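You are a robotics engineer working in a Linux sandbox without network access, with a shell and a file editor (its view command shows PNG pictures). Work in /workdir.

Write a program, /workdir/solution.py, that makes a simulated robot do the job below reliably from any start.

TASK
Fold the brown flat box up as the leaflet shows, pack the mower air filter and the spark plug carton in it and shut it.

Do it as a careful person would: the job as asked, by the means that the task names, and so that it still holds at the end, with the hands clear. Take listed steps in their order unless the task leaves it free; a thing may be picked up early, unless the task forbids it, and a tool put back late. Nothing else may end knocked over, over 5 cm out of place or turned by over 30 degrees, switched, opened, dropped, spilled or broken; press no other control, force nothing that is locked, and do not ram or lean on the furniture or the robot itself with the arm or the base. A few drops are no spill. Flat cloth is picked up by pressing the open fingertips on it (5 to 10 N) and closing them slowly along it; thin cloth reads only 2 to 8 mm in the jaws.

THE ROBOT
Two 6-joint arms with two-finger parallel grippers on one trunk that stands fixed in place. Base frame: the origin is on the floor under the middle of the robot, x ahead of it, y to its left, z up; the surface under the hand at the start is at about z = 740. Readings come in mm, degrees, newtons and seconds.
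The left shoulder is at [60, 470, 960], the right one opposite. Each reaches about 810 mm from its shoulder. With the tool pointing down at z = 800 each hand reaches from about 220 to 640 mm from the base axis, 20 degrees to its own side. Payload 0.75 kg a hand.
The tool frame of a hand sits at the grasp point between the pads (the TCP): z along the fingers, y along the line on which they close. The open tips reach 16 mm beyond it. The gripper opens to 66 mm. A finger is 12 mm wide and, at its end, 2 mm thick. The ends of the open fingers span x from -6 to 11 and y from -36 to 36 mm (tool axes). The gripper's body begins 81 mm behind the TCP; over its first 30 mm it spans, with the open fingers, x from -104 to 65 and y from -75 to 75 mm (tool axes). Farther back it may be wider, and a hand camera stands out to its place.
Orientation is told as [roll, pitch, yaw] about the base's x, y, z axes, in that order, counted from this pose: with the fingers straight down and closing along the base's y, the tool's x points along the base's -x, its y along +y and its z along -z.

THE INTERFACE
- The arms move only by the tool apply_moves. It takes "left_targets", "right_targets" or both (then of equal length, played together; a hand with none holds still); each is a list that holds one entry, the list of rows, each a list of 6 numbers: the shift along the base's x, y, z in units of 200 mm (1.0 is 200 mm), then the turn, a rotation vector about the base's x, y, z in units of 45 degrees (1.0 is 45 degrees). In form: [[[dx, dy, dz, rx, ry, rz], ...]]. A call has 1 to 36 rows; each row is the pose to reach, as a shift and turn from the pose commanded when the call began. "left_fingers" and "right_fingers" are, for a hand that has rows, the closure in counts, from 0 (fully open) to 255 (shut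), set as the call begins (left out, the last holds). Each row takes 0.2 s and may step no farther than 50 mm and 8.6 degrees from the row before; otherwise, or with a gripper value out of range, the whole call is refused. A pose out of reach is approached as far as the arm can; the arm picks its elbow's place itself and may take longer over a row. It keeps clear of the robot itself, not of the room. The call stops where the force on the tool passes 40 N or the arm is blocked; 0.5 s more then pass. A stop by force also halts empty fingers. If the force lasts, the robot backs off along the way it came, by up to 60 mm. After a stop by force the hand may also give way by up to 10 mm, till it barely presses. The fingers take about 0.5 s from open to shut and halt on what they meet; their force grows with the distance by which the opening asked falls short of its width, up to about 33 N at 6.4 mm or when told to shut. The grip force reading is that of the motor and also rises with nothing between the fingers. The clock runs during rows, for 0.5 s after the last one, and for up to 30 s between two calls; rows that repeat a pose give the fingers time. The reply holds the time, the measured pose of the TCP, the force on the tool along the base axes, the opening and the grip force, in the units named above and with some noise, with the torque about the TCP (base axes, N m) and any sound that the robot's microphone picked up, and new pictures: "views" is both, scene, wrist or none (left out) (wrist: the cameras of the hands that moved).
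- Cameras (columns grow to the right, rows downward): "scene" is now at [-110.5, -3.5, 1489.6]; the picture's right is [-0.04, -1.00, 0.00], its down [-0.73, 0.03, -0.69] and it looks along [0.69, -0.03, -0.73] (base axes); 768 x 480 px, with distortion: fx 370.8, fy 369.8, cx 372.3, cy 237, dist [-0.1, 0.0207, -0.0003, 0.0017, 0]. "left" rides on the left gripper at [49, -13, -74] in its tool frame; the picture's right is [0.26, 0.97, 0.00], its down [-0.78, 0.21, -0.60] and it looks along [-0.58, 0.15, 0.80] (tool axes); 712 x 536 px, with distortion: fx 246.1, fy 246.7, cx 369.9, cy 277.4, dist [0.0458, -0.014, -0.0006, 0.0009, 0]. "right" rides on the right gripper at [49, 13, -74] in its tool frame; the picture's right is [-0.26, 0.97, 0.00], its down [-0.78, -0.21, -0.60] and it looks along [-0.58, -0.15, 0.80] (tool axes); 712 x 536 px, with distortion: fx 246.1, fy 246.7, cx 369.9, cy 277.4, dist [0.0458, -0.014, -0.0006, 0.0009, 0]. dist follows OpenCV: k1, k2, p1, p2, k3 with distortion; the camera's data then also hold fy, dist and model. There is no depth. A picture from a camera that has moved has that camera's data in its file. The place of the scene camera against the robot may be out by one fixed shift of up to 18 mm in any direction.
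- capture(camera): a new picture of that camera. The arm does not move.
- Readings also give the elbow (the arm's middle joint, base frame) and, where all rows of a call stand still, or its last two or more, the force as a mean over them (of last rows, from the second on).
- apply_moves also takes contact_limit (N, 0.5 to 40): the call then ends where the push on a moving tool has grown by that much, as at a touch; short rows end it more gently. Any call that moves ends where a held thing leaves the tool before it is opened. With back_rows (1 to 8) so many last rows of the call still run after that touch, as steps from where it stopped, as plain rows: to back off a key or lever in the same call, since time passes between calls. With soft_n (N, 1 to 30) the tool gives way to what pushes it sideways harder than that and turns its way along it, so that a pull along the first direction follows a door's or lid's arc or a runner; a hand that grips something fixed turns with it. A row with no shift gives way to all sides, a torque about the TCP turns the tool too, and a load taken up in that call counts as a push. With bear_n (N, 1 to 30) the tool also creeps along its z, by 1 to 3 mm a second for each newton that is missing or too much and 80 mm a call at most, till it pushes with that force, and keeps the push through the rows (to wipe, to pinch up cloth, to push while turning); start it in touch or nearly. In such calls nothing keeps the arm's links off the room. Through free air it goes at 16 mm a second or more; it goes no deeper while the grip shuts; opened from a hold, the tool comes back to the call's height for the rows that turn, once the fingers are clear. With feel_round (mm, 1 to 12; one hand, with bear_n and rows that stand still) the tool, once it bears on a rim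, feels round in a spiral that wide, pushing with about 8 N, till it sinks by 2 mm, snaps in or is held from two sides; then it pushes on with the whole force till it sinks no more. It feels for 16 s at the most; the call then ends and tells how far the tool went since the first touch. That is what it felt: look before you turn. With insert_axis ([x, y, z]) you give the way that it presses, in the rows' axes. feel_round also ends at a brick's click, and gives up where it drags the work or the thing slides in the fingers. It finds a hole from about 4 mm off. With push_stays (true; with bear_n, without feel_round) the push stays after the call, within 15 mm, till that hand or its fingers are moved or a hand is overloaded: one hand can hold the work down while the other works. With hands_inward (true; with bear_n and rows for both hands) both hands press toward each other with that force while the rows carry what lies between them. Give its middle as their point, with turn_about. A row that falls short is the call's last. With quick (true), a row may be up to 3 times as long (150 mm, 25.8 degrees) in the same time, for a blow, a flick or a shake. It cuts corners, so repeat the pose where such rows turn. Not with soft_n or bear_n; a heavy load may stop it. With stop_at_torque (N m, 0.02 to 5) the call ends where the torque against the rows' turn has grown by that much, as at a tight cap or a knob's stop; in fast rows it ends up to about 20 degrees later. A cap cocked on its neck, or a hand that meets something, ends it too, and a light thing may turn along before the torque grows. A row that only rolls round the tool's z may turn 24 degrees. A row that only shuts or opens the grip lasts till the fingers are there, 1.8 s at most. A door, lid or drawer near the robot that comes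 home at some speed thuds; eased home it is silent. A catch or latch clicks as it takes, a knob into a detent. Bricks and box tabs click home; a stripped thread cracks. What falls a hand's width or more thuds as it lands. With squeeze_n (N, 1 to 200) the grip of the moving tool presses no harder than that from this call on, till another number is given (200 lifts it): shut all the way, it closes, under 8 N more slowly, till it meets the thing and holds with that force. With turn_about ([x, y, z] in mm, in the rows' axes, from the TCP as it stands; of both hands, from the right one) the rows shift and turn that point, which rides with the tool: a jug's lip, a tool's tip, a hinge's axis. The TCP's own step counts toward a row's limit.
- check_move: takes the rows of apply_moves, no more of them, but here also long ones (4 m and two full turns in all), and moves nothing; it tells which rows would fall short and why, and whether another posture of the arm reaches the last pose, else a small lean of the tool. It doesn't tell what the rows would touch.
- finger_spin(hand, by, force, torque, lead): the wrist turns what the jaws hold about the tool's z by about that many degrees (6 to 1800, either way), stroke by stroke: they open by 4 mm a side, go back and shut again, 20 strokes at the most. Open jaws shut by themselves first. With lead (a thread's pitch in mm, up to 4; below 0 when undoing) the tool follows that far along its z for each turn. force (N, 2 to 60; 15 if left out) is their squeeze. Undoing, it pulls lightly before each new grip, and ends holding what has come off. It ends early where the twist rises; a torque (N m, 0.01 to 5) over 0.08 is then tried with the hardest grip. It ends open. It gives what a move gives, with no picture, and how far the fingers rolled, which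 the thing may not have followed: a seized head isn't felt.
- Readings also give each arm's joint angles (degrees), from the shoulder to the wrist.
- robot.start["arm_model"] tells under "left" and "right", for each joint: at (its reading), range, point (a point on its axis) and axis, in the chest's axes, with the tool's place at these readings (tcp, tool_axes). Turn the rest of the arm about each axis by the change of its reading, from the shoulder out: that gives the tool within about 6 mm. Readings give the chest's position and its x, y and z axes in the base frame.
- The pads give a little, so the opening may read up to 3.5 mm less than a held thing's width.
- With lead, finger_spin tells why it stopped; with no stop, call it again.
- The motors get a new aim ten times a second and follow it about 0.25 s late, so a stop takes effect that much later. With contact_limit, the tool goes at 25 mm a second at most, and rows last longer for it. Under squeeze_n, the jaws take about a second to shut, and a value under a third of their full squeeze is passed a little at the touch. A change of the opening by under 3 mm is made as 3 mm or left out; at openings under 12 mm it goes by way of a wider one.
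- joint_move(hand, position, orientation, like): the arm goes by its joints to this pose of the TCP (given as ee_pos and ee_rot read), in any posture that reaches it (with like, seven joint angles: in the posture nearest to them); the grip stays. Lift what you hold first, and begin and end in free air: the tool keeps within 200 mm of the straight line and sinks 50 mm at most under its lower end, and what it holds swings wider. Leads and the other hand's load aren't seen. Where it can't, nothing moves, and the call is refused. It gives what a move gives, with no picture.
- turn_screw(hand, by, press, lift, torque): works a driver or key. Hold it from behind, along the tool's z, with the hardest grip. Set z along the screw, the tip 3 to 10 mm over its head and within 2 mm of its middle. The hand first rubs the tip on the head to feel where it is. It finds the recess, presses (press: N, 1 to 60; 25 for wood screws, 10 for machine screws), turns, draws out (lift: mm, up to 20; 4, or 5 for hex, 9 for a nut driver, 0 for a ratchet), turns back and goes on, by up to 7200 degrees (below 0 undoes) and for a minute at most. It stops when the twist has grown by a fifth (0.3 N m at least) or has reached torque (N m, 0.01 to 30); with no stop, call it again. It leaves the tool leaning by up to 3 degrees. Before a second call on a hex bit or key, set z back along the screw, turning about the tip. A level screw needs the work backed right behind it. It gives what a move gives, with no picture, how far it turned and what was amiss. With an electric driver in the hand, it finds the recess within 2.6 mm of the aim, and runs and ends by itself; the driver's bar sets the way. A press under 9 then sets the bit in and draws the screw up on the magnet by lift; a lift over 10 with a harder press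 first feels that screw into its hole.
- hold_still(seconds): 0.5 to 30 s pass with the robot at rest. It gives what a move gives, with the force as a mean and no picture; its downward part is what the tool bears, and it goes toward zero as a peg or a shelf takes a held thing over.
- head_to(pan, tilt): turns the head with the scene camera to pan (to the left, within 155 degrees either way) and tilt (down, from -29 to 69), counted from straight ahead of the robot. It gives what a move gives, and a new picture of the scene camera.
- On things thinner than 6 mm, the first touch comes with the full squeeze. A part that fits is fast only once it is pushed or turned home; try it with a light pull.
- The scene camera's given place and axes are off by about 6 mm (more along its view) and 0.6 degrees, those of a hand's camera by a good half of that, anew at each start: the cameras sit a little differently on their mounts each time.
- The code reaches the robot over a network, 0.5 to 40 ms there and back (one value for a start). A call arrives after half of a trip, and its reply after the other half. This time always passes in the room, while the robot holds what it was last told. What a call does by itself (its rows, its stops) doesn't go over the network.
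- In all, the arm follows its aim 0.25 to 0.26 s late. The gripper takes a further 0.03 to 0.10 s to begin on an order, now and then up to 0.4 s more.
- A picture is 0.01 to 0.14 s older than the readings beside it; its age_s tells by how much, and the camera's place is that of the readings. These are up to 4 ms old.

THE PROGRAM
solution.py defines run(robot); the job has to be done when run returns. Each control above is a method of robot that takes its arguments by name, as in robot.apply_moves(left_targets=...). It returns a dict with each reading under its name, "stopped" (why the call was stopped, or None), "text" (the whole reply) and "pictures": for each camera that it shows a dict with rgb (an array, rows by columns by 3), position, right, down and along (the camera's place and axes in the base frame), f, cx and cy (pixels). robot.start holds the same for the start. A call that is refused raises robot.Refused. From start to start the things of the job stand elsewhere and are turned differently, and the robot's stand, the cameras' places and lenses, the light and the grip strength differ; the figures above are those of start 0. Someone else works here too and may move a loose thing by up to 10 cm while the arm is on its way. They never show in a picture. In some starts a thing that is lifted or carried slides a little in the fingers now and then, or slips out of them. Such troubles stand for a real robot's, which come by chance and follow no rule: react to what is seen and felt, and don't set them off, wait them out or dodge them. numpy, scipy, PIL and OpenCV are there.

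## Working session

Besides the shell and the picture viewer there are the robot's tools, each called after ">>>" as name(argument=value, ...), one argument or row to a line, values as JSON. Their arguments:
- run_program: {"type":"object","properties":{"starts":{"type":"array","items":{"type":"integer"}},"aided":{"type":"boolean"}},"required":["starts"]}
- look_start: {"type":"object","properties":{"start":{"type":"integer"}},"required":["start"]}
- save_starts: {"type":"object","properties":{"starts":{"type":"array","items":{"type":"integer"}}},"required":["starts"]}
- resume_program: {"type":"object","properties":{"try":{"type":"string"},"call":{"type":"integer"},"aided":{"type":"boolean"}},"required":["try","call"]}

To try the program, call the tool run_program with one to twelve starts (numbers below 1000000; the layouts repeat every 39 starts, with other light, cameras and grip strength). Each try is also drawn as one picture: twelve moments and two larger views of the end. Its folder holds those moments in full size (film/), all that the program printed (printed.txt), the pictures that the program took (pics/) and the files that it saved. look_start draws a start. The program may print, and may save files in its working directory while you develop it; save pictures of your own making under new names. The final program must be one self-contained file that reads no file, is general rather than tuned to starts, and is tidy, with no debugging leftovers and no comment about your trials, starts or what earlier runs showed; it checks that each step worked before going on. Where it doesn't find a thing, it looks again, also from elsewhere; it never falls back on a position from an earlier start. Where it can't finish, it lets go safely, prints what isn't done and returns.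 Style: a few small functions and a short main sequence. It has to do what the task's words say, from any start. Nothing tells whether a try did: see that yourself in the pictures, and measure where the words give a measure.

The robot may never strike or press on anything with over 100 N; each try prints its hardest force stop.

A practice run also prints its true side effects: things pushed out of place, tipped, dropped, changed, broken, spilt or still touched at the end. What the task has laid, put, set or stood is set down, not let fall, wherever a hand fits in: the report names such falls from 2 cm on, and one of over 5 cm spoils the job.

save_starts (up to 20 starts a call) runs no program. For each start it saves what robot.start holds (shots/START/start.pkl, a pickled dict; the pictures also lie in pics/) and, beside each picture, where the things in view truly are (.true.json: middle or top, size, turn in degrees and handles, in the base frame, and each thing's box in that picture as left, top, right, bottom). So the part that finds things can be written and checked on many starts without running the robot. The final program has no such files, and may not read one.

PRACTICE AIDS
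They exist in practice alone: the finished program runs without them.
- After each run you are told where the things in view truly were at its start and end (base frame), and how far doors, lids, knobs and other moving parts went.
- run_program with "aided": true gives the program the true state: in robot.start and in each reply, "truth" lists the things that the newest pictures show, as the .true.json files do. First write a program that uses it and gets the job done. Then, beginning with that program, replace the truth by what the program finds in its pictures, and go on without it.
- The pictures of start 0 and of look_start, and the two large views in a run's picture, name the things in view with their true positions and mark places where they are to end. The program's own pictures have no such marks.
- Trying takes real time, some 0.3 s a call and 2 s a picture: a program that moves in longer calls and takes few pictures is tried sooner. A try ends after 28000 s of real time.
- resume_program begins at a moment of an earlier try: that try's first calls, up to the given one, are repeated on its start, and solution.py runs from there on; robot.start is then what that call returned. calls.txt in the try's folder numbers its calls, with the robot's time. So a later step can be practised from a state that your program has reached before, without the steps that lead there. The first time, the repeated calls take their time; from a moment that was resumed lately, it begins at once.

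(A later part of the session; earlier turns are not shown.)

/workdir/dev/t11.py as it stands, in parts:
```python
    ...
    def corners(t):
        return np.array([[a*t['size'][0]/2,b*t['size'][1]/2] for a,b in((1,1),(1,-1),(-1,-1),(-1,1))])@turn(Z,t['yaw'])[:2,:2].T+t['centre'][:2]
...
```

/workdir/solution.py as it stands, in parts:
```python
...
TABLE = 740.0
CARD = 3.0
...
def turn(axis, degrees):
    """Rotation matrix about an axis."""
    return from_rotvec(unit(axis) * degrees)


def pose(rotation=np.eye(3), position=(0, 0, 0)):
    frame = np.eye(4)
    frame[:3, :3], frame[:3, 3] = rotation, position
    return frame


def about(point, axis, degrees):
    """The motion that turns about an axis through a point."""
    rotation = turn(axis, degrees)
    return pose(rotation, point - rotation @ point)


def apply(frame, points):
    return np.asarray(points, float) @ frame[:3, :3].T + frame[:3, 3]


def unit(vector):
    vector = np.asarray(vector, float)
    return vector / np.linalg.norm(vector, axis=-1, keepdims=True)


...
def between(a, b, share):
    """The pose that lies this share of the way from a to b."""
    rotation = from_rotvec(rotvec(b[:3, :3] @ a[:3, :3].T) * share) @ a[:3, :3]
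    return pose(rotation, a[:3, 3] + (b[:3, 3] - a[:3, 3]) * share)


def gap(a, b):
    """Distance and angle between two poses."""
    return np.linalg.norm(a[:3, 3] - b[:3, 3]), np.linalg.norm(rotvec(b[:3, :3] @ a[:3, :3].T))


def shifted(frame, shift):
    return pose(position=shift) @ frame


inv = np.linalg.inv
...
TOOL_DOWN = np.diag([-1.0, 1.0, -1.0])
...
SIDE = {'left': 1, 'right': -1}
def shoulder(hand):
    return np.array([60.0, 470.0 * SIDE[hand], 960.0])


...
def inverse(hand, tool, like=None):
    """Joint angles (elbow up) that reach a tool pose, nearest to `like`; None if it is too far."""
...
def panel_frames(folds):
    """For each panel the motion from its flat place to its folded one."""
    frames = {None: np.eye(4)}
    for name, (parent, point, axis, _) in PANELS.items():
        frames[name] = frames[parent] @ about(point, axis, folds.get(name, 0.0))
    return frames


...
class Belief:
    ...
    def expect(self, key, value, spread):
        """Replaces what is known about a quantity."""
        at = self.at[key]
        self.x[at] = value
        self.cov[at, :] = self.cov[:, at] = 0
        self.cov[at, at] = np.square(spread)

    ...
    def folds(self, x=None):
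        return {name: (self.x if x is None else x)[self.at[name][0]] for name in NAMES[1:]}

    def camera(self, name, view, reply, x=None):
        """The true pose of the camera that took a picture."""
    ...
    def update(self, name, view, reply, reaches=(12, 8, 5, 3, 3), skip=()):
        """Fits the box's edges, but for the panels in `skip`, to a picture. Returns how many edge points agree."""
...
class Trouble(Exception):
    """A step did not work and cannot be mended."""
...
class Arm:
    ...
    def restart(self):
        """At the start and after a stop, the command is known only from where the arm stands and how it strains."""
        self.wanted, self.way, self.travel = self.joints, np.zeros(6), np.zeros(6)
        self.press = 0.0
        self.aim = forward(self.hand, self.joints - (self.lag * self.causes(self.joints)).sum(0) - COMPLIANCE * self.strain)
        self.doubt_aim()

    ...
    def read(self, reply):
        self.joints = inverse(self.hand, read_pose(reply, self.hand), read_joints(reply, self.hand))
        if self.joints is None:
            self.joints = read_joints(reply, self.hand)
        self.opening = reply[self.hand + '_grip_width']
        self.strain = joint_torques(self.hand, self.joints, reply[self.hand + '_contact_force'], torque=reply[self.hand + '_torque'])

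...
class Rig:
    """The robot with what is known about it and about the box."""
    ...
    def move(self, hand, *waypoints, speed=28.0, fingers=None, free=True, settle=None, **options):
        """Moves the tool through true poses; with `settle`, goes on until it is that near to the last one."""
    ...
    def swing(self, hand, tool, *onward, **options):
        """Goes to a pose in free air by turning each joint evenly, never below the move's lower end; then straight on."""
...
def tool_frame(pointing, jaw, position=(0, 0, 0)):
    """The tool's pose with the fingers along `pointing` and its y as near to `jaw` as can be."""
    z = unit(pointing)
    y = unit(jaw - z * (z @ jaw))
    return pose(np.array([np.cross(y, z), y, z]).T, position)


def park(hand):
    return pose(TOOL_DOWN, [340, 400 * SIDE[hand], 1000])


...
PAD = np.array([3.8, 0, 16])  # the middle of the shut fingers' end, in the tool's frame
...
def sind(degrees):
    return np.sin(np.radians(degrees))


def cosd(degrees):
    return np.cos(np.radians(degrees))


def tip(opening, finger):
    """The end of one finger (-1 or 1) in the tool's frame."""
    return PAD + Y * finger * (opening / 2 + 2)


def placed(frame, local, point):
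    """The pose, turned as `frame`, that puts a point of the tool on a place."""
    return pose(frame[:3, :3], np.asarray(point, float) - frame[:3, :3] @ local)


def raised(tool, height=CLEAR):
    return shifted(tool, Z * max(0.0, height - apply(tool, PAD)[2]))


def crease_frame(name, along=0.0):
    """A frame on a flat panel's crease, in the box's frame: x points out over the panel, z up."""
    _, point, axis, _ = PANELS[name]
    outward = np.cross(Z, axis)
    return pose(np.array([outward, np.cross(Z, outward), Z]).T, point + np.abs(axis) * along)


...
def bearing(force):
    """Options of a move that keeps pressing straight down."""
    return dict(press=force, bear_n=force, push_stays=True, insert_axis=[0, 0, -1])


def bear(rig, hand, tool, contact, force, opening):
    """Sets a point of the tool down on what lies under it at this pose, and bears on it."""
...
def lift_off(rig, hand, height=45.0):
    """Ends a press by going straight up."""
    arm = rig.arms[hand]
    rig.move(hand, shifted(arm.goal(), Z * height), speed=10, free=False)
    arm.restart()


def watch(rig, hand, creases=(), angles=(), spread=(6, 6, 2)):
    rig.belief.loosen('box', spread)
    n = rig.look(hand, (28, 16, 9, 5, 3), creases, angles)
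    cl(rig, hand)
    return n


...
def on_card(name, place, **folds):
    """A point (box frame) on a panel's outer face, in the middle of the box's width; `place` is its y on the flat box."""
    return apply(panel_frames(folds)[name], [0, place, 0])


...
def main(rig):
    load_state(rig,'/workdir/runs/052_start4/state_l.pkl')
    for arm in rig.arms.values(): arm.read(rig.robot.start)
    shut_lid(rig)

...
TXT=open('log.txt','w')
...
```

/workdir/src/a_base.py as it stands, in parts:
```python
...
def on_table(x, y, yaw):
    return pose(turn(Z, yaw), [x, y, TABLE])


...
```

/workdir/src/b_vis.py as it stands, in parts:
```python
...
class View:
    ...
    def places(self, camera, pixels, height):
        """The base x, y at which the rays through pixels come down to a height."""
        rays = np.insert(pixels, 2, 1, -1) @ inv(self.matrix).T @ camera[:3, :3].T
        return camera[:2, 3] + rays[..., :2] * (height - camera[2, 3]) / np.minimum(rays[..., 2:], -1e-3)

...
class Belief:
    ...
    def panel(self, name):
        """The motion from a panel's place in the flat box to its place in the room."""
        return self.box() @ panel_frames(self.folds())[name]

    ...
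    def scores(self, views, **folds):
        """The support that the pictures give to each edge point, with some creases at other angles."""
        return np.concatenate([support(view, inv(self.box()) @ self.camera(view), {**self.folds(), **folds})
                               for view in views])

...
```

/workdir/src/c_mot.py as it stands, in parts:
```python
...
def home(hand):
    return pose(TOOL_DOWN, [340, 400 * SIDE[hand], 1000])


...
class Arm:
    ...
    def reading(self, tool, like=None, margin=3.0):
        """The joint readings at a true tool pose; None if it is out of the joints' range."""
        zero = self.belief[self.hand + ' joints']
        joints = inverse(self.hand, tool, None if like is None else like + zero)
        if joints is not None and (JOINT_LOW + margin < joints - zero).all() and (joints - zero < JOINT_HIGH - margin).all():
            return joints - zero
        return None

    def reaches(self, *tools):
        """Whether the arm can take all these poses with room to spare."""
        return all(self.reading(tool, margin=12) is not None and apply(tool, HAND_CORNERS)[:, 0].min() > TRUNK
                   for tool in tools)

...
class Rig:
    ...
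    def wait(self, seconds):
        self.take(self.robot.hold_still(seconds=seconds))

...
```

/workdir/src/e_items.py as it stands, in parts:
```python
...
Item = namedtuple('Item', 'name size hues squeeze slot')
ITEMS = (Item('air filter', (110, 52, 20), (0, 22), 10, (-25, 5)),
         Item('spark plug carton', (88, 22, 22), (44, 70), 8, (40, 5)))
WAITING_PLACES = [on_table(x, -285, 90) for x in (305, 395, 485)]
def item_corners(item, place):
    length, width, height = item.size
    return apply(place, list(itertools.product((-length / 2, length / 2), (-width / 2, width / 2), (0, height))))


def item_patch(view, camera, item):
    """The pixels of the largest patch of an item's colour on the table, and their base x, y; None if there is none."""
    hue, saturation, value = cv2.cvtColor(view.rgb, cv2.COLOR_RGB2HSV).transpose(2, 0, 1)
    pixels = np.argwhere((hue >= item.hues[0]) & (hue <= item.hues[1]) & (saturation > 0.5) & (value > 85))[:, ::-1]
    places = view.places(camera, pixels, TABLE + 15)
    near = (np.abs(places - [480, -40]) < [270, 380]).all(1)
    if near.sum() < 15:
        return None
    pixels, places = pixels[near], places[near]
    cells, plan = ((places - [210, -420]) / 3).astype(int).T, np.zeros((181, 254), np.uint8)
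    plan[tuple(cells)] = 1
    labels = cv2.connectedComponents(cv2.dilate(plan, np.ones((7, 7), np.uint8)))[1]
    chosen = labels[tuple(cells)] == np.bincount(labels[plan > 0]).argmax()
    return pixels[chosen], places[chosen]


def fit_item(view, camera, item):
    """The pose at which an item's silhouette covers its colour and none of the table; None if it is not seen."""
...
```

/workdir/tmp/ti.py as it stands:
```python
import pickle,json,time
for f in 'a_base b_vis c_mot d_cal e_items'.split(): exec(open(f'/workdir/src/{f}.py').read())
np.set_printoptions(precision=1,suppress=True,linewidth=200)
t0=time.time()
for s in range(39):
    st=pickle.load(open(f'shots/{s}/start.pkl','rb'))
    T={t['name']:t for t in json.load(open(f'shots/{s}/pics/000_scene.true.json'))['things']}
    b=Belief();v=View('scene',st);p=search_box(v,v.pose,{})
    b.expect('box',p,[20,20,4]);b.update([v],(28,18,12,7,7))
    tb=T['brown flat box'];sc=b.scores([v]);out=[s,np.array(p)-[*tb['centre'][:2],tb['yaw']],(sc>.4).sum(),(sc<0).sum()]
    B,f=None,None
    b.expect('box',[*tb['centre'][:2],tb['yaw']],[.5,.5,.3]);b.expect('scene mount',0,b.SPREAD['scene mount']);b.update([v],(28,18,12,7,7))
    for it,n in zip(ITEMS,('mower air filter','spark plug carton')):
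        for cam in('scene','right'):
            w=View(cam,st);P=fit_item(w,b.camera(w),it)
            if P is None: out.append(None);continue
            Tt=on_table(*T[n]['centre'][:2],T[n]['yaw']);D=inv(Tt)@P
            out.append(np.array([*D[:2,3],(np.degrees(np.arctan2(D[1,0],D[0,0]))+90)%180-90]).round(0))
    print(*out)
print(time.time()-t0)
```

View /workdir/tmp/v.png

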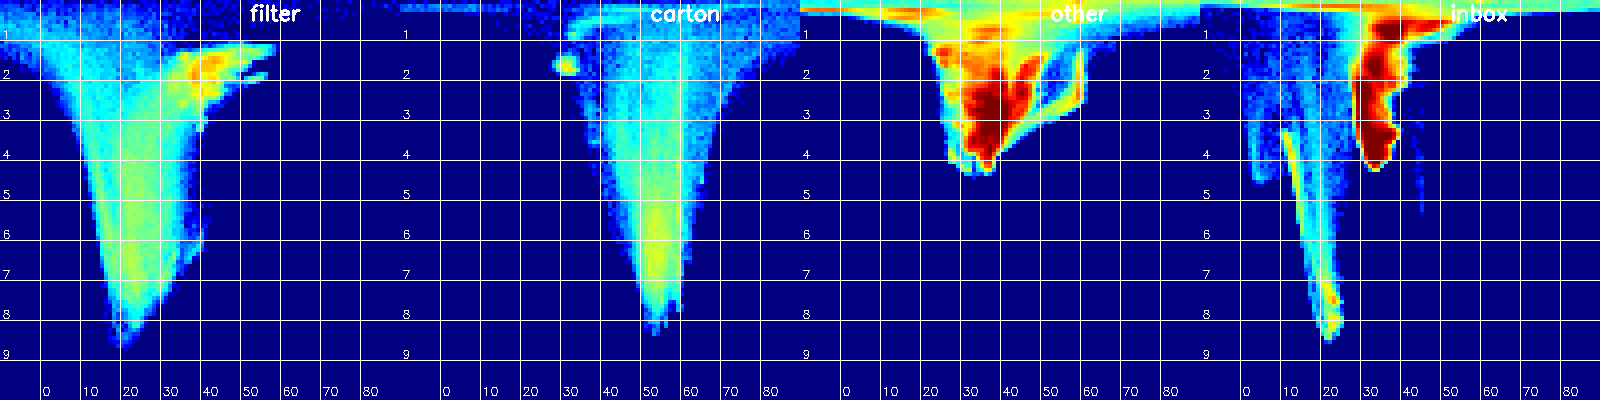

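```bash
cd /workdir/src && python3 - <<'E'
s=open('e_items.py').read()
s=s.replace("(0, 22), 10","(0, 39), 10")
s=s.replace("""    pixels = np.argwhere((hue >= item.hues[0]) & (hue <= item.hues[1]) & (saturation > 0.5) & (value > 85))[:, ::-1]
""","""    stronger_than_card = saturation * value > np.interp(hue, [20, 26, 40, 47], [65, 120, 120, 95])
    pixels = np.argwhere((hue >= item.hues[0]) & (hue <= item.hues[1]) & stronger_than_card)[:, ::-1]
""")
s+='''

def find_item(rig, item):
    """An item's pose from the scene camera, or else from the right hand's camera at several places."""
    rig.park(*SIDE)
    for spot in (None, (400, -250), (470, -120), (320, -100)):
        if spot:
            rig.swing('right', pose(TOOL_DOWN, [*spot, TABLE + 220]), fingers=66)
        view = rig.view('right' if spot else 'scene')
        place = fit_item(view, rig.belief.camera(view), item)
        if place is not None:
            return place
    raise Trouble(f'the {item.name} is not found')


def item_grips(rig, place, target):
    """The ways to take an item across its middle and set it down at the target, the easiest first.
    Each is a pair of tool poses; the hand leans along the item where that lengthens its reach."""
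    grips = []
    for lean, end, flip in itertools.product((20, 10, 30), (1, -1), (1, -1)):
        grip = placed(tool_frame([sind(lean), 0, -cosd(lean)], flip * Y), PAD, [3, 0, 6])
        pair = place @ pose(turn(Z, 90 - 90 * end)) @ grip, target @ grip
        if rig.right.reaches(*pair, *(shifted(tool, Z * 90) for tool in pair)):
            rolls = [rig.right.reading(tool)[5] for tool in pair]
            grips.append((abs(lean - 20) * 8 + np.abs(rolls).max() + np.ptp(rolls), pair))
    return [pair for _, pair in sorted(grips, key=lambda grip: grip[0])]


def drag_nearer(rig, item, place):
    """Presses the shut fingers lightly on an item that lies too far off to be gripped, and drags it toward the arm."""
    top = apply(place, Z * item.size[2])
    goal = np.array([430, -230, top[2]])
    heading = unit((top - shoulder('right')) * [1, 1, 0])
    frame = tool_frame(heading * sind(45) - Z * cosd(45), np.cross(Z, heading))
    rig.bear('right', placed(frame, PAD, top), PAD, 7, 0)
    rig.move('right', placed(frame, PAD, top + unit(goal - top) * min(110, np.linalg.norm(goal - top))), speed=10, press=7)
    rig.lift_off('right', 90)


def pick(rig, item, place, target):
    """Takes an item, after a closer look from above. Returns the tool's pose for setting it down, or None."""
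    for _ in range(3):
        grips = item_grips(rig, place, target)
        if not grips:
            return drag_nearer(rig, item, place)
        above = shifted(grips[0][0], Z * 90)
        if gap(rig.right.goal(), above)[0] < 25 and gap(rig.right.goal(), above)[1] < 20:
            break
        rig.swing('right', above, fingers=min(item.size[1] + 22, 66))
        view = rig.view('right')
        place = fit_item(view, rig.belief.camera(view), item)
        if place is None:
            return None
    else:
        return None
    take, put = grips[0]
    rig.move('right', shifted(take, Z * 28), settle=1.5)
    if rig.move('right', take, speed=8, settle=2.0):
        rig.move('right', take, fingers=0, squeeze_n=item.squeeze, free=False)
        rig.wait(1)
        rig.right.carrying = abs(rig.right.opening - item.size[1] + 1) < 5
    return put if rig.right.carrying else None


def carry(rig, item, place, target):
    """Carries an item to the target, as low as the way allows, and sets it down."""
    arm, put = rig.right, pick(rig, item, place, target)
    if put is not None:
        start, box = arm.goal(), rig.belief.box()
        boxed = [np.abs(apply(inv(box), tool[:3, 3])[:2]).max() < 130 for tool in (start, put)]
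        way = [shifted(start, Z * (64 if boxed[0] else 34)), shifted(put, Z * (64 if boxed[1] else 34))]
        if boxed[1] and not boxed[0] and apply(inv(box), start[:3, 3])[1] < -200:
            way[1:1] = [shifted(put, Z * height - box[:3, 1] * 190) for height in (34, 64)]
        if rig.swing('right', start, *way, speed=18, settle=2.0):
            rig.move('right', put, speed=10, free=False)
            rig.move('right', put, press=2)
    arm.carrying = False
    rig.move('right', arm.goal(), fingers=min(item.size[1] + 16, 66), free=False)
    rig.move('right', raised(arm.goal()), speed=18, free=False)


def bring(rig, item, choose_target, arrived):
    """Carries an item until it is seen to have arrived."""
    for attempt in itertools.count():
        place = find_item(rig, item)
        if arrived(item_corners(item, place)):
            return
        if attempt == 6:
            raise Trouble(f'the {item.name} cannot be moved')
        carry(rig, item, place, choose_target())


def clear_space(rig):
    """Moves the things that lie where the box is to be folded to the side."""
    def aside(corners):
        return (corners[:, 1] < np.where(corners[:, 0] < 430, -150, np.where(corners[:, 0] < 530, -70, -20))).all()

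    for item, other in zip(ITEMS, ITEMS[::-1]):
        def free_place():
            taken = item_corners(other, find_item(rig, other))[:, :2]
            return max(WAITING_PLACES, key=lambda place: np.linalg.norm(taken - place[:2, 3], axis=1).min())

        bring(rig, item, free_place, aside)


def pack(rig):
    """Lays both things in the tray, side by side and clear of where the flap and the wings go in."""
    def packed(corners):
        return (np.abs(apply(inv(rig.belief.box()), corners)[:, :2] - [0, 7]) < [78, 69]).all()

    for item in ITEMS * 2:
        def slot():
            watch(rig)
            return rig.belief.box() @ pose(turn(Z, 90), [*item.slot, CARD])

        bring(rig, item, slot, packed)
'''
open('e_items.py','w').write(s)
E
cat > f_fold.py <<'E'


# ---------------------------------------------------------------- sliding the box and creasing its panels

def leaning(hand, lean):
    """The tool's turn in the box's frame with the jaws across the box and the hand leaning toward its own arm."""
    return tool_frame([0, -SIDE[hand] * sind(lean), -cosd(lean)], SIDE[hand] * X)


def hold_down(rig, hand, point, lean, force):
    """Presses the shut fingers on a point of the box that lies flat on the table."""
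    tool = rig.belief.box() @ placed(leaning(hand, lean), PAD, [*point, CARD])
    rig.bear(hand, tool, PAD, force, 0)
    rig.move(hand, tool, **bearing(force))


def slide_box(rig, x, y):
    """Slides the box to a place, square to the robot, under the left hand's open fingertips. It turns only while
    it slides, so a short way is made longer by a zigzag."""
    target = on_table(x, y, 0)
    for attempt in itertools.count():
        box = rig.belief.box()
        distance, angle = gap(box, target)
        if distance < 9 + 2 * attempt and angle < 3 + attempt:
            return
        if attempt == 5:
            raise Trouble('the box does not slide')
        grip = placed(leaning('left', 15), PAD, [np.clip(296 - apply(box, Y * 112)[0], 0, 50), 112, CARD])
        legs = 2 * max(1, int(np.ceil((4 * angle - distance) / 50)))
        zigzag = -Y * 28 * (distance < 4 * angle)
        rig.bear('left', box @ grip, PAD, 14, 66)
        rig.move('left', *[shifted(between(box, target, leg / legs), zigzag * (leg % 2)) @ grip
                           for leg in range(1, legs + 1)], speed=12, press=14)
        rig.belief.expect('box', [x, y, 0], [3, 3, 3])
        rig.lift_off('left', 15)
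        rig.move('left', raised(rig.left.goal(), OVERVIEW))
        watch(rig, 'left')


def jaw_span(width, inset, lean, angle):
    """The opening at which leaning jaws, whose inner tip stands `inset` inside a crease, hold its panel at an angle."""
    reach = np.linspace(0, width, 50)
    x, z = inset + reach * cosd(angle) + CARD / 2 * sind(angle), reach * sind(angle) - CARD / 2 * (1 + cosd(angle))
    touched = z * cosd(lean) - x * sind(lean) > -2
    return (x * cosd(lean) + z * sind(lean))[touched].max(initial=0)


def pinch(rig, name, along, width, wanted, place):
    """Raises a panel with the left hand: the inner fingertip holds the card down inside the crease, the outer finger
    bears on the panel's edge, and the hand leans over and shuts. The card springs back to 0.6 of the angle that it
    was held at, so it is folded beyond `wanted`. As the hand opens, it draws the box back toward its `place`."""
    arm, angle = rig.left, rig.belief[name]
    flat = angle < 5
    inset = min(60 - width, 12) if flat else min(0.92 * width, 57 - width * cosd(angle))
    lean, top = (-2.8, 18) if flat else (-1.0, np.interp(inset, [18, 34], [49, 35]))
    force, squeeze = (24, 16) if flat else (21, 13)
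    crease, flip = rig.belief.box() @ crease_frame(name, along), np.sign(crease_frame(name)[:2, 0].sum())
    drift = np.clip(place[:3, 3] - rig.belief.box()[:3, 3], -25, 25)

    def standing(lean, opening):
        arm.contact = tip(opening, -flip)
        return crease @ placed(tool_frame([sind(lean), 0, -cosd(lean)], flip * X), arm.contact, [-inset - 2, 0, CARD / 2])

    span = jaw_span(width, inset, lean, angle)
    rig.bear('left', standing(lean, min(span + 9, 66)), arm.contact, force, min(span + 9, 66))
    rig.move('left', standing(lean, span), fingers=span - 6, squeeze_n=squeeze, speed=3, **bearing(force))
    last = max(jaw_span(width, inset, top, wanted / 0.6) - 2, 0)
    for _ in range(9):
        before, upright = arm.opening, lean < top
        lean, opening = min(lean + (21 if flat else 12.5), top), max(arm.opening - 10, last)
        rig.move('left', standing(lean, (arm.opening + opening) / 2), fingers=opening,
                 squeeze_n=squeeze if upright else 20, speed=8, **bearing(force))
        if lean == top and (arm.opening < last + 4 or arm.opening > before - 2 or angle < 18):
            break
    rig.wait(12 if arm.opening < 0.5 * width else 3)
    rig.move('left', standing(lean, arm.opening), **bearing(7))
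    for share in (0.33, 0.67, 1.0)[0 if arm.opening < 35 else 2 if flat else 1:]:
        opening = arm.opening + (66 - arm.opening) * share
        rig.move('left', shifted(standing(top + (15 - top) * share, opening), drift * share), fingers=opening,
                 speed=10, **bearing(7))
    rig.belief.expect('box', rig.belief['box'] + drift - crease[:3, 0] * 10, [3, 3, 1])
    rig.lift_off('left', 20)
    upright = shifted(standing(0, 66), drift)
    rig.move('left', raised(upright), raised(shifted(upright, crease[:3, 0] * (inset - 60)), OVERVIEW))


def crease_up(rig, name, along, width, wanted):
    """Pinches a panel up, again and again, until it rests at about `wanted` degrees."""
    place = rig.belief.box()
    for attempt in itertools.count():
        if rig.belief[name] >= wanted - 4:
            return
        if attempt == 8:
            raise Trouble(f'the {name} does not stay up')
        if gap(rig.belief.box(), place)[0] > 35 or gap(rig.belief.box(), place)[1] > 10:
            slide_box(rig, *place[:2, 3])
        pinch(rig, name, along, width, wanted, place)
        watch(rig, 'left', {name: np.arange(0, 120, 2.5)})


def face_grip(rig, name, point, pointing, flip):
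    """The tool's pose for a grip on both faces of a panel; point and pointing are given in the flat box."""
    return rig.belief.panel(name) @ placed(tool_frame(pointing, flip * Z), PAD, [*point, CARD / 2])


def take_wall(rig, hand, tool):
    """Grips a standing panel by its faces; says whether there is card between the fingers."""
    rig.swing(hand, raised(tool), shifted(tool, -tool[:3, 2] * 30), fingers=26)
    rig.move(hand, tool, settle=1.5)
    rig.move(hand, tool, fingers=0, squeeze_n=25, free=False)
    return 0.5 < rig.arms[hand].opening < 6


def leave_wall(rig, hand):
    arm = rig.arms[hand]
    rig.move(hand, arm.goal(), fingers=24, free=False)
    away = shifted(arm.goal(), -arm.goal()[:3, 2] * 45)
    rig.move(hand, away, raised(away))


def fold_ear(rig, name, over=160):
    """Takes an ear from above and swings it far into the tray, so that it springs back to a right angle."""
    s, end, start = (1 if name[-1] == '+' else -1), (1 if name.startswith('back') else -1), rig.belief[name]
    crease = rig.belief.panel('side' + name[-1]) @ crease_frame(name)

    def arc(tool, first, last):
        angles = np.linspace(first, last, int(abs(last - first) / 10) + 2)
        return [about(crease[:3, 3], -crease[:3, 1], angle - start) @ tool for angle in angles]

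    grips = [face_grip(rig, name, (s * 121, end * 110), -s * X, flip) for flip in (1, -1)]
    tool = min(grips, key=lambda tool: abs(inverse('left', arc(tool, start, over / 2)[-1])[5]))
    if take_wall(rig, 'left', tool):
        rig.move('left', *arc(tool, start, over), speed=10, free=False)
        rig.wait(15)
        rig.move('left', *arc(tool, over, 0.56 * over), speed=10, free=False)
        rig.belief.expect(name, 0.56 * over, 4)
    leave_wall(rig, 'left')
    watch(rig, 'left', {name: np.arange(-9, 115, 3.5)})


def fold_sides(rig):
    for name, x in (('side+', 345), ('side-', 378)):
        slide_box(rig, x, 200)
        crease_up(rig, name, 0, 49.2, 90)


def fold_ears(rig):
    slide_box(rig, 358, 200)
    for side, x in (('+', -50), ('-', 70)):
        hold_down(rig, 'right', (x, -168), 35, 10)
        for name in ('front ear' + side, 'back ear' + side) * 3:
            if rig.belief[name] < 72:
                fold_ear(rig, name)
        rig.lift_off('right')
    rig.park('right')
    if min(rig.belief[name] for name in CREASES if 'ear' in name) < 72:
        raise Trouble('an ear does not stay in')


def crease_lid(rig):
    """Raises the wings to a right angle and the flap less far, so that it will wedge behind the front wall."""
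    slide_box(rig, 330, 85)
    crease_up(rig, 'wing+', 221, 41.3, 89)
    slide_box(rig, 378, 70)
    crease_up(rig, 'wing-', 221, 41.3, 89)
    crease_up(rig, 'flap', 0, 40.8, 63)
E
cat > g_front.py <<'E'


# ---------------------------------------------------------------- rolling the front wall over the ears

def from_front(rig, point, local=PAD, lean=45.0):
    """The right tool's pose, leaning out over the front wall, with one of its points at a point of the box's frame."""
    return rig.belief.box() @ placed(tool_frame([0, sind(lean), -cosd(lean)], Y), local, point)


def on_inner_wall(front, upper, inset):
    """A point on the inner wall's outer face, `inset` from its edge, at these angles of the front wall and of the
    two creases above it together."""
    rim = np.clip(upper - 13, upper / 2, 93)
    return on_card('inner', -184.7 + inset, front=front, rim=rim, inner=upper - rim)


def raise_front(rig):
    """The right hand's lower finger wedges under the inner wall's edge and lifts the front wall with it."""
    def at(point):
        return from_front(rig, point, PAD - Y * 33)

    rig.bear('right', at([0, -196, 1.5]), tip(66, -1), 3, 66)
    rig.move('right', at([0, -180, 1.5]), speed=4, press=3)
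    rig.move('right', *[at(on_inner_wall(angle, 8 + angle / 6, min(5 + angle / 4, 15))) for angle in range(10, 90, 10)],
             speed=8, free=False)
    rig.wait(5)
    rig.move('right', at([0, -190, 75]), speed=15, free=False)
    rig.belief.expect('rim', 6, 2)
    watch(rig, 'right', {'front': np.arange(0, 70, 2.5)})


def push_over(rig):
    """The upper finger pushes the front wall upright and the inner wall over the ears; the hand turns upright and
    shuts over the roll."""
    def at(point, lean=45, opening=66):
        rig.right.contact = tip(opening, 1)
        return from_front(rig, point, PAD + Y * opening / 2, lean)

    rig.move('right', at([0, -185, 100]), at([0, -175, 62]), at(on_inner_wall(45, 0, 10)))
    rig.move('right', *[at(on_inner_wall(angle, angle / 4, 8)) for angle in (60, 70, 80, 88)], speed=8, free=False)
    for upper, lean, press in ((40, 40, 4), (60, 32, 8), (80, 22, 11), (100, 10, 12)):
        rig.move('right', at(on_inner_wall(88, upper, 4 + upper / 10), lean), speed=8, press=press)
    for upper, lean, press in ((110, 8, 12), (125, 6, 12), (140, 0, 9), (160, 0, 4)):
        point = on_inner_wall(90, upper, 14)
        opening = point[1] + 83.5
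        rig.move('right', at(point, lean, opening), fingers=opening, squeeze_n=200, speed=6, press=press)
        if upper == 125:
            rig.lift_off('left')
            rig.move('left', raised(rig.left.goal()))
            rig.park('left')


def seat_inner_wall(rig):
    """Squeezes the roll, rocks it until the tabs have slid along the bottom, and presses them into their slots."""
    arm, box = rig.right, rig.belief.box()
    arm.contact, middle = PAD, [0, -78, 25]
    rig.move('right', from_front(rig, middle, lean=0), fingers=0, squeeze_n=30, speed=6, press=3)
    for lean in (8, -3) * 4:
        if arm.opening < 9.5:
            break
        rig.move('right', from_front(rig, middle, lean=lean), speed=6, press=5)
    rig.move('right', from_front(rig, middle, lean=0), speed=6, press=5)
    rig.move('right', arm.goal(), **bearing(25))
    rig.wait(2)
    rig.move('right', arm.goal(), free=False)
    arm.restart()
    rig.move('right', arm.goal(), fingers=50, free=False)
    rig.move('right', shifted(arm.goal(), Z * 50), speed=12, free=False)
    rig.move('right', raised(from_front(rig, middle, lean=15), OVERVIEW))
    for name, angle in (('front', 89), ('rim', 82)):
        rig.belief.expect(name, angle, 1.5)
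    watch(rig, 'right', {'inner': np.arange(20, 105, 6.5)})


def roll_front(rig):
    slide_box(rig, 310, 95)
    hold_down(rig, 'left', (0, 35), 45, 20)
    for _ in range(3):
        if rig.belief['front'] < 25:
            raise_front(rig)
    if rig.belief['front'] < 25:
        raise Trouble('the front wall does not come up')
    rig.clicks = 0
    push_over(rig)
    for _ in range(3):
        seat_inner_wall(rig)
        if rig.clicks >= 2:
            return rig.park('right')
        astride = from_front(rig, [0, -88, 25], PAD - Y * 33, 0)
        rig.move('right', raised(astride), astride, fingers=66, speed=14, free=False)
    raise Trouble("the inner wall's tabs do not click home")
E
cat > h_lid.py <<'E'


# ---------------------------------------------------------------- raising and shutting the lid

def from_behind(rig, point, local=PAD):
    """The left tool's pose, leaning out over the lid, with one of its points at a point of the box's frame."""
    return rig.belief.box() @ placed(tool_frame([0, -sind(45), -cosd(45)], Y), local, point)


def lid_pusher(rig, back, lid=0.0, inset=34.0):
    """The left tool's pose that bears on the lid's outer face, `inset` from the lid's end."""
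    return from_behind(rig, on_card('lid', 283.5 - inset, back=back, lid=lid), PAD - Y)


def push_upright(rig):
    """The left fingers go under the lid and push the back wall upright."""
    below, lid = rig.belief['back'] - 15, rig.belief['lid']
    start = lid_pusher(rig, below, lid)
    behind = shifted(start, rig.belief.box()[:3, 1] * 55)
    rig.move('left', raised(rig.left.goal(), OVERVIEW), raised(behind, OVERVIEW), behind, fingers=6, settle=2)
    rig.move('left', start, fingers=0)
    rig.move('left', *[lid_pusher(rig, back, lid) for back in np.linspace(below, 91, 9)],
             lid_pusher(rig, 91, max(lid, 12)), speed=14, free=False)


def lift_lid(rig):
    """While the right hand holds the tray, the left takes the flap and pulls lid and back wall up together. That
    makes the back wall's crease the softer one, and the lid can then be pushed upright."""
    box = rig.belief.box()

    def lifted(back, pull):
        frames = panel_frames({'back': back, 'flap': rig.belief['flap']})
        grip = placed(tool_frame(-Y, -Z), PAD, [0, 299, CARD / 2])
        return shifted(box @ frames['flap'] @ grip, (box @ frames['lid'])[:3, 1] * pull)

    if take_wall(rig, 'right', face_grip(rig, 'side-', (-121, -25), [cosd(35), sind(35), 0], -1)):
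        held = take_wall(rig, 'left', lifted(rig.belief['back'], 0))
        if held:
            rig.move('left', *[lifted(back, 2) for back in np.linspace(rig.belief['back'], 68, 7)], speed=14, free=False)
            rig.move('left', *[lifted(back, 0) for back in np.linspace(68, 22, 4)], speed=18, free=False)
            rig.belief.expect('back', 22, 3)
        leave_wall(rig, 'left')
        if held:
            push_upright(rig)
            rig.wait(4)
            rig.move('left', *[lid_pusher(rig, back) for back in (75, 60, 45, 30)],
                     shifted(lid_pusher(rig, 30), box[:3, 1] * 55), speed=20, free=False)
            rig.move('left', raised(rig.left.goal(), TABLE + 240))
    leave_wall(rig, 'right')
    rig.park('left')
    rig.belief.expect('lid', 0, 3)
    watch(rig, 'right', {'back': np.arange(0, 70, 2.0)})
    rig.park('right')


def raise_lid(rig):
    slide_box(rig, 365, 45)
    for _ in range(3):
        lift_lid(rig)
        if rig.belief['back'] > 28:
            return
    raise Trouble('the lid does not stay up')


def tip_lid(rig):
    """While the right hand presses on the front wall, the left tips the lid over the tray and keeps it there."""
    rig.bear('right', from_front(rig, [0, -77.5, 53], lean=50), PAD, 22, 0)
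    push_upright(rig)
    rig.move('left', *[lid_pusher(rig, 90, lid, 45) for lid in np.linspace(max(rig.belief['lid'], 20), 58, 5)],
             speed=14, free=False)
    rig.move('right', rig.right.goal(), free=False)
    rig.move('right', from_front(rig, [0, -80, 68], lean=50), from_front(rig, [0, -140, 90], lean=50),
             from_front(rig, [0, -165, 140]), speed=14, free=False)
    rig.belief.expect('box', rig.belief['box'] - [0, 12, 0], [3, 6, 1])
    for name, angle in (('back', 90), ('lid', 54), ('rim', 89), ('inner', 90)):
        rig.belief.expect(name, angle, 1.5)
    watch(rig, 'right', {'lid': np.arange(40, 68, 2.0), 'flap': np.arange(48, 85, 4.0)})


def tuck_flap(rig, wide=42.0):
    """The right hand's lower finger bends the flap under and drives it down behind the front wall, while the left
    backs the tray. Then its upper finger presses the lid home."""
    left, right, box = rig.left, rig.right, rig.belief.box()

    def on_flap(lid, flap):
        return from_front(rig, on_card('flap', 307.5, back=88, lid=lid, flap=flap), PAD - Y * wide / 2)

    def off(tool, y, z):
        return shifted(tool, box[:3, :3] @ [0, y, z])

    touch, backstop = on_flap(rig.belief['lid'], rig.belief['flap']), from_behind(rig, [0, 86, 34])
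    rig.move('right', off(touch, -38, 31), off(touch, -8, 16), fingers=wide, settle=1.5)
    rig.move('right', touch, on_flap(63, rig.belief['flap'] + 3), speed=5, free=False)
    rig.move('left', off(left.goal(), 25, 25), off(backstop, 25, 50), off(backstop, 12, 0), settle=1.5)
    rig.move('left', backstop, speed=4, free=False)
    extra = np.zeros(3)
    for lid, flap in ((63, 80), (64, 96), (66, 111), (69, 114), (73, 114), (77, 112), (80, 106)):
        rig.move('right', shifted(on_flap(lid, flap), extra), speed=5, free=False)
        yielded = box[:3, 1] * ((left.tool() - backstop)[:3, 3] @ box[:3, 1])
        extra += 0.8 * ((on_flap(lid, flap) - right.tool())[:3, 3] + yielded)
    edge = [on_card('lid', 255.5, back=88, lid=lid) for lid in (80, 82, 87, 92)]
    down, right.contact = Z * extra + yielded, tip(66, 1)
    rig.move('right', shifted(from_front(rig, edge[0], tip(wide, 1), 30), down), speed=6, free=False)
    rig.move('right', shifted(from_front(rig, edge[1], right.contact, 18), down), fingers=66, speed=6, free=False)
    rig.move('right', *[from_front(rig, point, right.contact, 18) for point in edge[2:]], speed=6, press=7)
    rig.move('left', off(left.goal(), 40, 50), off(left.goal(), 120, 140), free=False)
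    rig.move('right', off(right.goal(), 0, 45), off(right.goal(), -100, 100), speed=10, free=False)


def shut_lid(rig):
    for _ in range(3):
        watch(rig, choices={'back': rig.belief['back'] + np.arange(-8, 9, 2.0)})
        tip_lid(rig)
        tuck_flap(rig)
        rig.park(*SIDE)
        rig.wait(5)
        for name, angle in (('back', 88), ('lid', 93), ('flap', 86)):
            rig.belief.expect(name, angle, 2)
        watch(rig, choices={'back': np.arange(40, 92, 6.0), 'lid': np.arange(21, 95, 6.0)})
        if rig.belief['back'] + rig.belief['lid'] > 174:
            return
        rig.belief.expect('flap', 66, 5)
    raise Trouble('the lid does not stay shut')
E
cat > i_main.py <<'E'


# ---------------------------------------------------------------- the job

STEPS = (survey, clear_space, fold_sides, fold_ears, roll_front, crease_lid, raise_lid, pack, shut_lid)


def let_go(rig):
    """Sets down what is carried, opens both hands and takes them clear."""
    for hand, arm in rig.arms.items():
        try:
            arm.restart()
            if arm.carrying:
                rig.move(hand, shifted(arm.goal(), Z * (TABLE + 9 - apply(arm.goal(), PAD)[2])), speed=8, contact_limit=8)
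            rig.move(hand, arm.goal(), fingers=50, free=False)
            rig.move(hand, raised(arm.goal(), OVERVIEW), speed=14, free=False)
            rig.park(hand)
        except (Trouble, rig.robot.Refused) as trouble:
            print(f'The {hand} hand may not be clear: {trouble}.')


def run(robot):
    rig = Rig(robot)
    for count, step in enumerate(STEPS):
        try:
            step(rig)
        except (Trouble, robot.Refused) as trouble:
            print(f'Stopped: {trouble}. Not done:', ', '.join(left.__name__.replace('_', ' ') for left in STEPS[count:]))
            return let_go(rig)
    print('The box is folded, packed and shut.')
E
cat > /workdir/dev/wrap.py <<'E'


# ======================= DEV WRAPPER (not part of the final program)
import pickle,traceback,time
np.set_printoptions(precision=1,suppress=True,linewidth=220)
LOG=[];SEEN={};BEL={};TXT=open('log.txt','w');RIG=[]
def note(*a):
    print(*a,file=TXT); TXT.flush()
TN={'right side':'side+','left side':'side-','front wall':'front','wall top':'rim','inner wall':'inner','back wall':'back','lid':'lid','lid flap':'flap',
 'right front ear':'front ear+','left front ear':'front ear-','right back ear':'back ear+','left back ear':'back ear-','right lid wing':'wing+','left lid wing':'wing-'}
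def tfolds(o): return {TN[t['name'][15:]]:t['now'] for t in o.get('truth') or [] if t['name'][15:] in TN}
def tru(o,force=False):
    f=tfolds(o);out=[]
    for t in o.get('truth') or []:
        k={'brown flat box':'B','mower air filter':'F','spark plug carton':'C'}.get(t['name'])
        if k:
            s=f"{k}{[round(v) for v in t['centre']]}{t['yaw']:.0f}"+(f"t{t['tilt']}" if t['tilt'] else '')
            if s!=SEEN.get(k) or (force and k=='B'): out.append(s);SEEN[k]=s
    return ' '.join(out+[f'{k}={f[k]:.1f}' for k in CREASES if k in f and abs(f[k]-SEEN.get(k,0))>0.5 and not SEEN.update({k:f[k]})])
def told(rig,hand,done):
    arm=rig.arms[hand];C=rig.belief.box();T=inv(C)@arm.tool();G=inv(C)@arm.goal()
    tips=apply(T,[PAD-Y*arm.opening/2,PAD+Y*arm.opening/2]).round()
    note(' ',hand[0],*(tips if arm.opening>1 else tips[:1]),'e',(T-G)[:3,3].round(),'P',round(arm.press),'F',(np.array(rig.reply[hand+'_contact_force'])@C[:3,:3]).round(),'w',arm.opening,'t',round(rig.reply['clock']),tru(rig.reply))
def patch(owner,name,after):
    f=getattr(owner,name) if owner else globals()[name]
    def g(*a,**k):
        r=f(*a,**k);after(r,*a,**k);return r
    setattr(owner,name,g) if owner else globals().update({name:g})
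patch(Rig,'move',lambda r,rig,hand,*a,**k:told(rig,hand,r))
def _take(r,rig,reply):
    if reply.get('stopped'): note('STOP',reply['stopped'][:150])
    if 'out of reach' in reply['text']: note('STOP reach',[l for l in reply['text'].splitlines() if 'out of reach' in l])
    if reply.get('heard'): note('HEARD',reply['heard'])
patch(Rig,'take',_take)
def keep(views,belief,**extra):
    ids=[]
    for v in views:
        old=[i for i,e in enumerate(LOG) if e['id'] is v.reply]
        e=dict(id=v.reply,camera=v.name,after=(belief.x.copy(),belief.cov.copy()),**extra)
        if old: e['before']=LOG[old[0]].get('before');LOG[old[0]]=e
        else: LOG.append(e)
        ids.append(old[0] if old else len(LOG)-1)
    return ids
_refit=refit
def refit(belief,views,choices):
    before=(belief.x.copy(),belief.cov.copy());t0=time.process_time()
    r=_refit(belief,views,choices);sc=[belief.scores([v]) for v in views]
    note('LOOK',keep(views,belief,before=before,choices=choices),'ok' if r else 'BAD',*[f'{(s>.4).sum()}/{(s<0).sum()}' for s in sc],belief['box'],' '.join(f'{k}={v:.0f}' for k,v in belief.folds().items() if (k in choices or abs(v-BEL.get(k,0))>1.5) and not BEL.update({k:v})),'| TRUE',tru(views[0].reply,True),tru(views[-1].reply),
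        *[f'!!{k}={a:.0f}' for k,a in {**tfolds(views[0].reply),**tfolds(views[-1].reply)}.items() if abs(a-belief[k])>6],f'cpu {time.process_time()-t0:.1f}')
    return r
def _fit(r,view,camera,item):
    note('ITEM',keep([view],RIG[0].belief,item=item.name,place=r),view.name,item.name,None if r is None else (r[:2,3],round(np.degrees(np.arctan2(r[1,0],r[0,0])))),'| TRUE',*[(t['centre'],t['yaw']) for t in view.reply.get('truth') or [] if t['name'].endswith(item.name)])
patch(None,'fit_item',_fit)
patch(None,'calibrate',lambda r,rig,hand:note('CAL',hand,r,rig.belief[hand+' joints'],rig.belief[hand+' mount'],rig.belief['box'],tru(rig.reply,True)))
def peek(rig,camera='scene',tag=''):
    v=rig.view(camera);note('PEEK',keep([v],rig.belief),tag,tru(v.reply))
def save_state(rig,name):
    d=dict(x=rig.belief.x,cov=rig.belief.cov,arms={h:{k:v for k,v in a.__dict__.items() if k!='belief'} for h,a in rig.arms.items()})
    pickle.dump(d,open(f'state_{rig.robot.n+rig.robot.base}.pkl','wb'));note('STATE before',name,'call',rig.robot.n+rig.robot.base,'clock',rig.reply['clock'],'real',round(time.time()-T0))
def load_state(rig,run,call):
    import glob
    d=pickle.load(open(glob.glob(f'/workdir/runs/{run}*/state_{call}.pkl')[0],'rb'));rig.robot.base=call
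    rig.belief.x,rig.belief.cov=d['x'],d['cov']
    for h,a in rig.arms.items(): a.__dict__.update(d['arms'][h])
def marked(name):
    f=globals()[name]
    def g(rig,*a,**k):
        save_state(rig,name+' '+' '.join(str(getattr(x,'name',x)) for x in a if isinstance(x,(str,int,float,Item))));return f(rig,*a,**k)
    g.__name__=name;globals()[name]=g
for _n in 'slide_box pinch fold_ear raise_front push_over seat_inner_wall lift_lid carry tip_lid tuck_flap'.split()+[s.__name__ for s in STEPS]: marked(_n)
STEPS=[globals()[s.__name__] for s in STEPS]
class Counted:
    def __init__(s,r): s.r=r;s.n=s.base=0;s.start=r.start;s.Refused=r.Refused
    def __getattr__(s,k):
        f=getattr(s.r,k)
        def g(*a,**kw):
            s.n+=1;return f(*a,**kw)
        return g
def dump():
    out=[]
    for e in LOG:
        o=dict(e['id']);p=dict(o['pictures'][e['camera']]);p['rgb']=cv2.imencode('.png',np.ascontiguousarray(p['rgb']))[1];o['pictures']={e['camera']:p}
        out.append({**e,'id':None,'reply':o})
    pickle.dump(out,open('log.pkl','wb'))
def steps(rig,first,last=None):
    for step in STEPS[STEPS.index(first):None if last is None else STEPS.index(last)+1]: step(rig)
def run(robot):
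    global T0;T0=time.time()
    rig=Rig(Counted(robot));RIG[:]=[rig]
    try: main(rig);note('DONE');print('done')
    except Exception as e:
        note(traceback.format_exc());print('FAILED',repr(e)[:200])
    save_state(rig,'end');peek(rig);dump()
E
cat > /workdir/dev/m.sh <<'E'
#!/bin/bash
# m.sh final | m.sh 'body of main(rig)'
cd /workdir
if [ "$1" = final ]; then cat src/*.py > solution.py; else (cat src/*.py dev/wrap.py; echo "def main(rig):"; echo "$1" | sed 's/^/    /') > solution.py; fi
python3 -c "compile(open('/workdir/solution.py').read(),'s','exec')"
E
chmod +x /workdir/dev/m.sh; cd /workdir; dev/m.sh 'steps(rig,survey)'; wc -l src/*.py; python3 tmp/ti.py | cut -c1-110 | awk '{print}' | grep -n -E "None|[0-9]{3}\." | head -20
```

```text
  239 src/a_base.py
  315 src/b_vis.py
  230 src/c_mot.py
   88 src/d_cal.py
  174 src/e_items.py
  166 src/f_fold.py
   91 src/g_front.py
  123 src/h_lid.py
   30 src/i_main.py
 1456 total
21:20 [ 26. -12.  -2.] 245 2 [ 1. -1.  1.] [-8. -4. -4.] [2. 1. 0.] None
33:32 [13. -3. -1.] 236 3 [ 1. -1.  0.] [-6. -1. -0.] [4. 0. 1.] None
35:34 [15.  6. -1.] 201 3 [ 1. -0.  0.] [-6.  3. -1.] [ 2. -1. -3.] None
```

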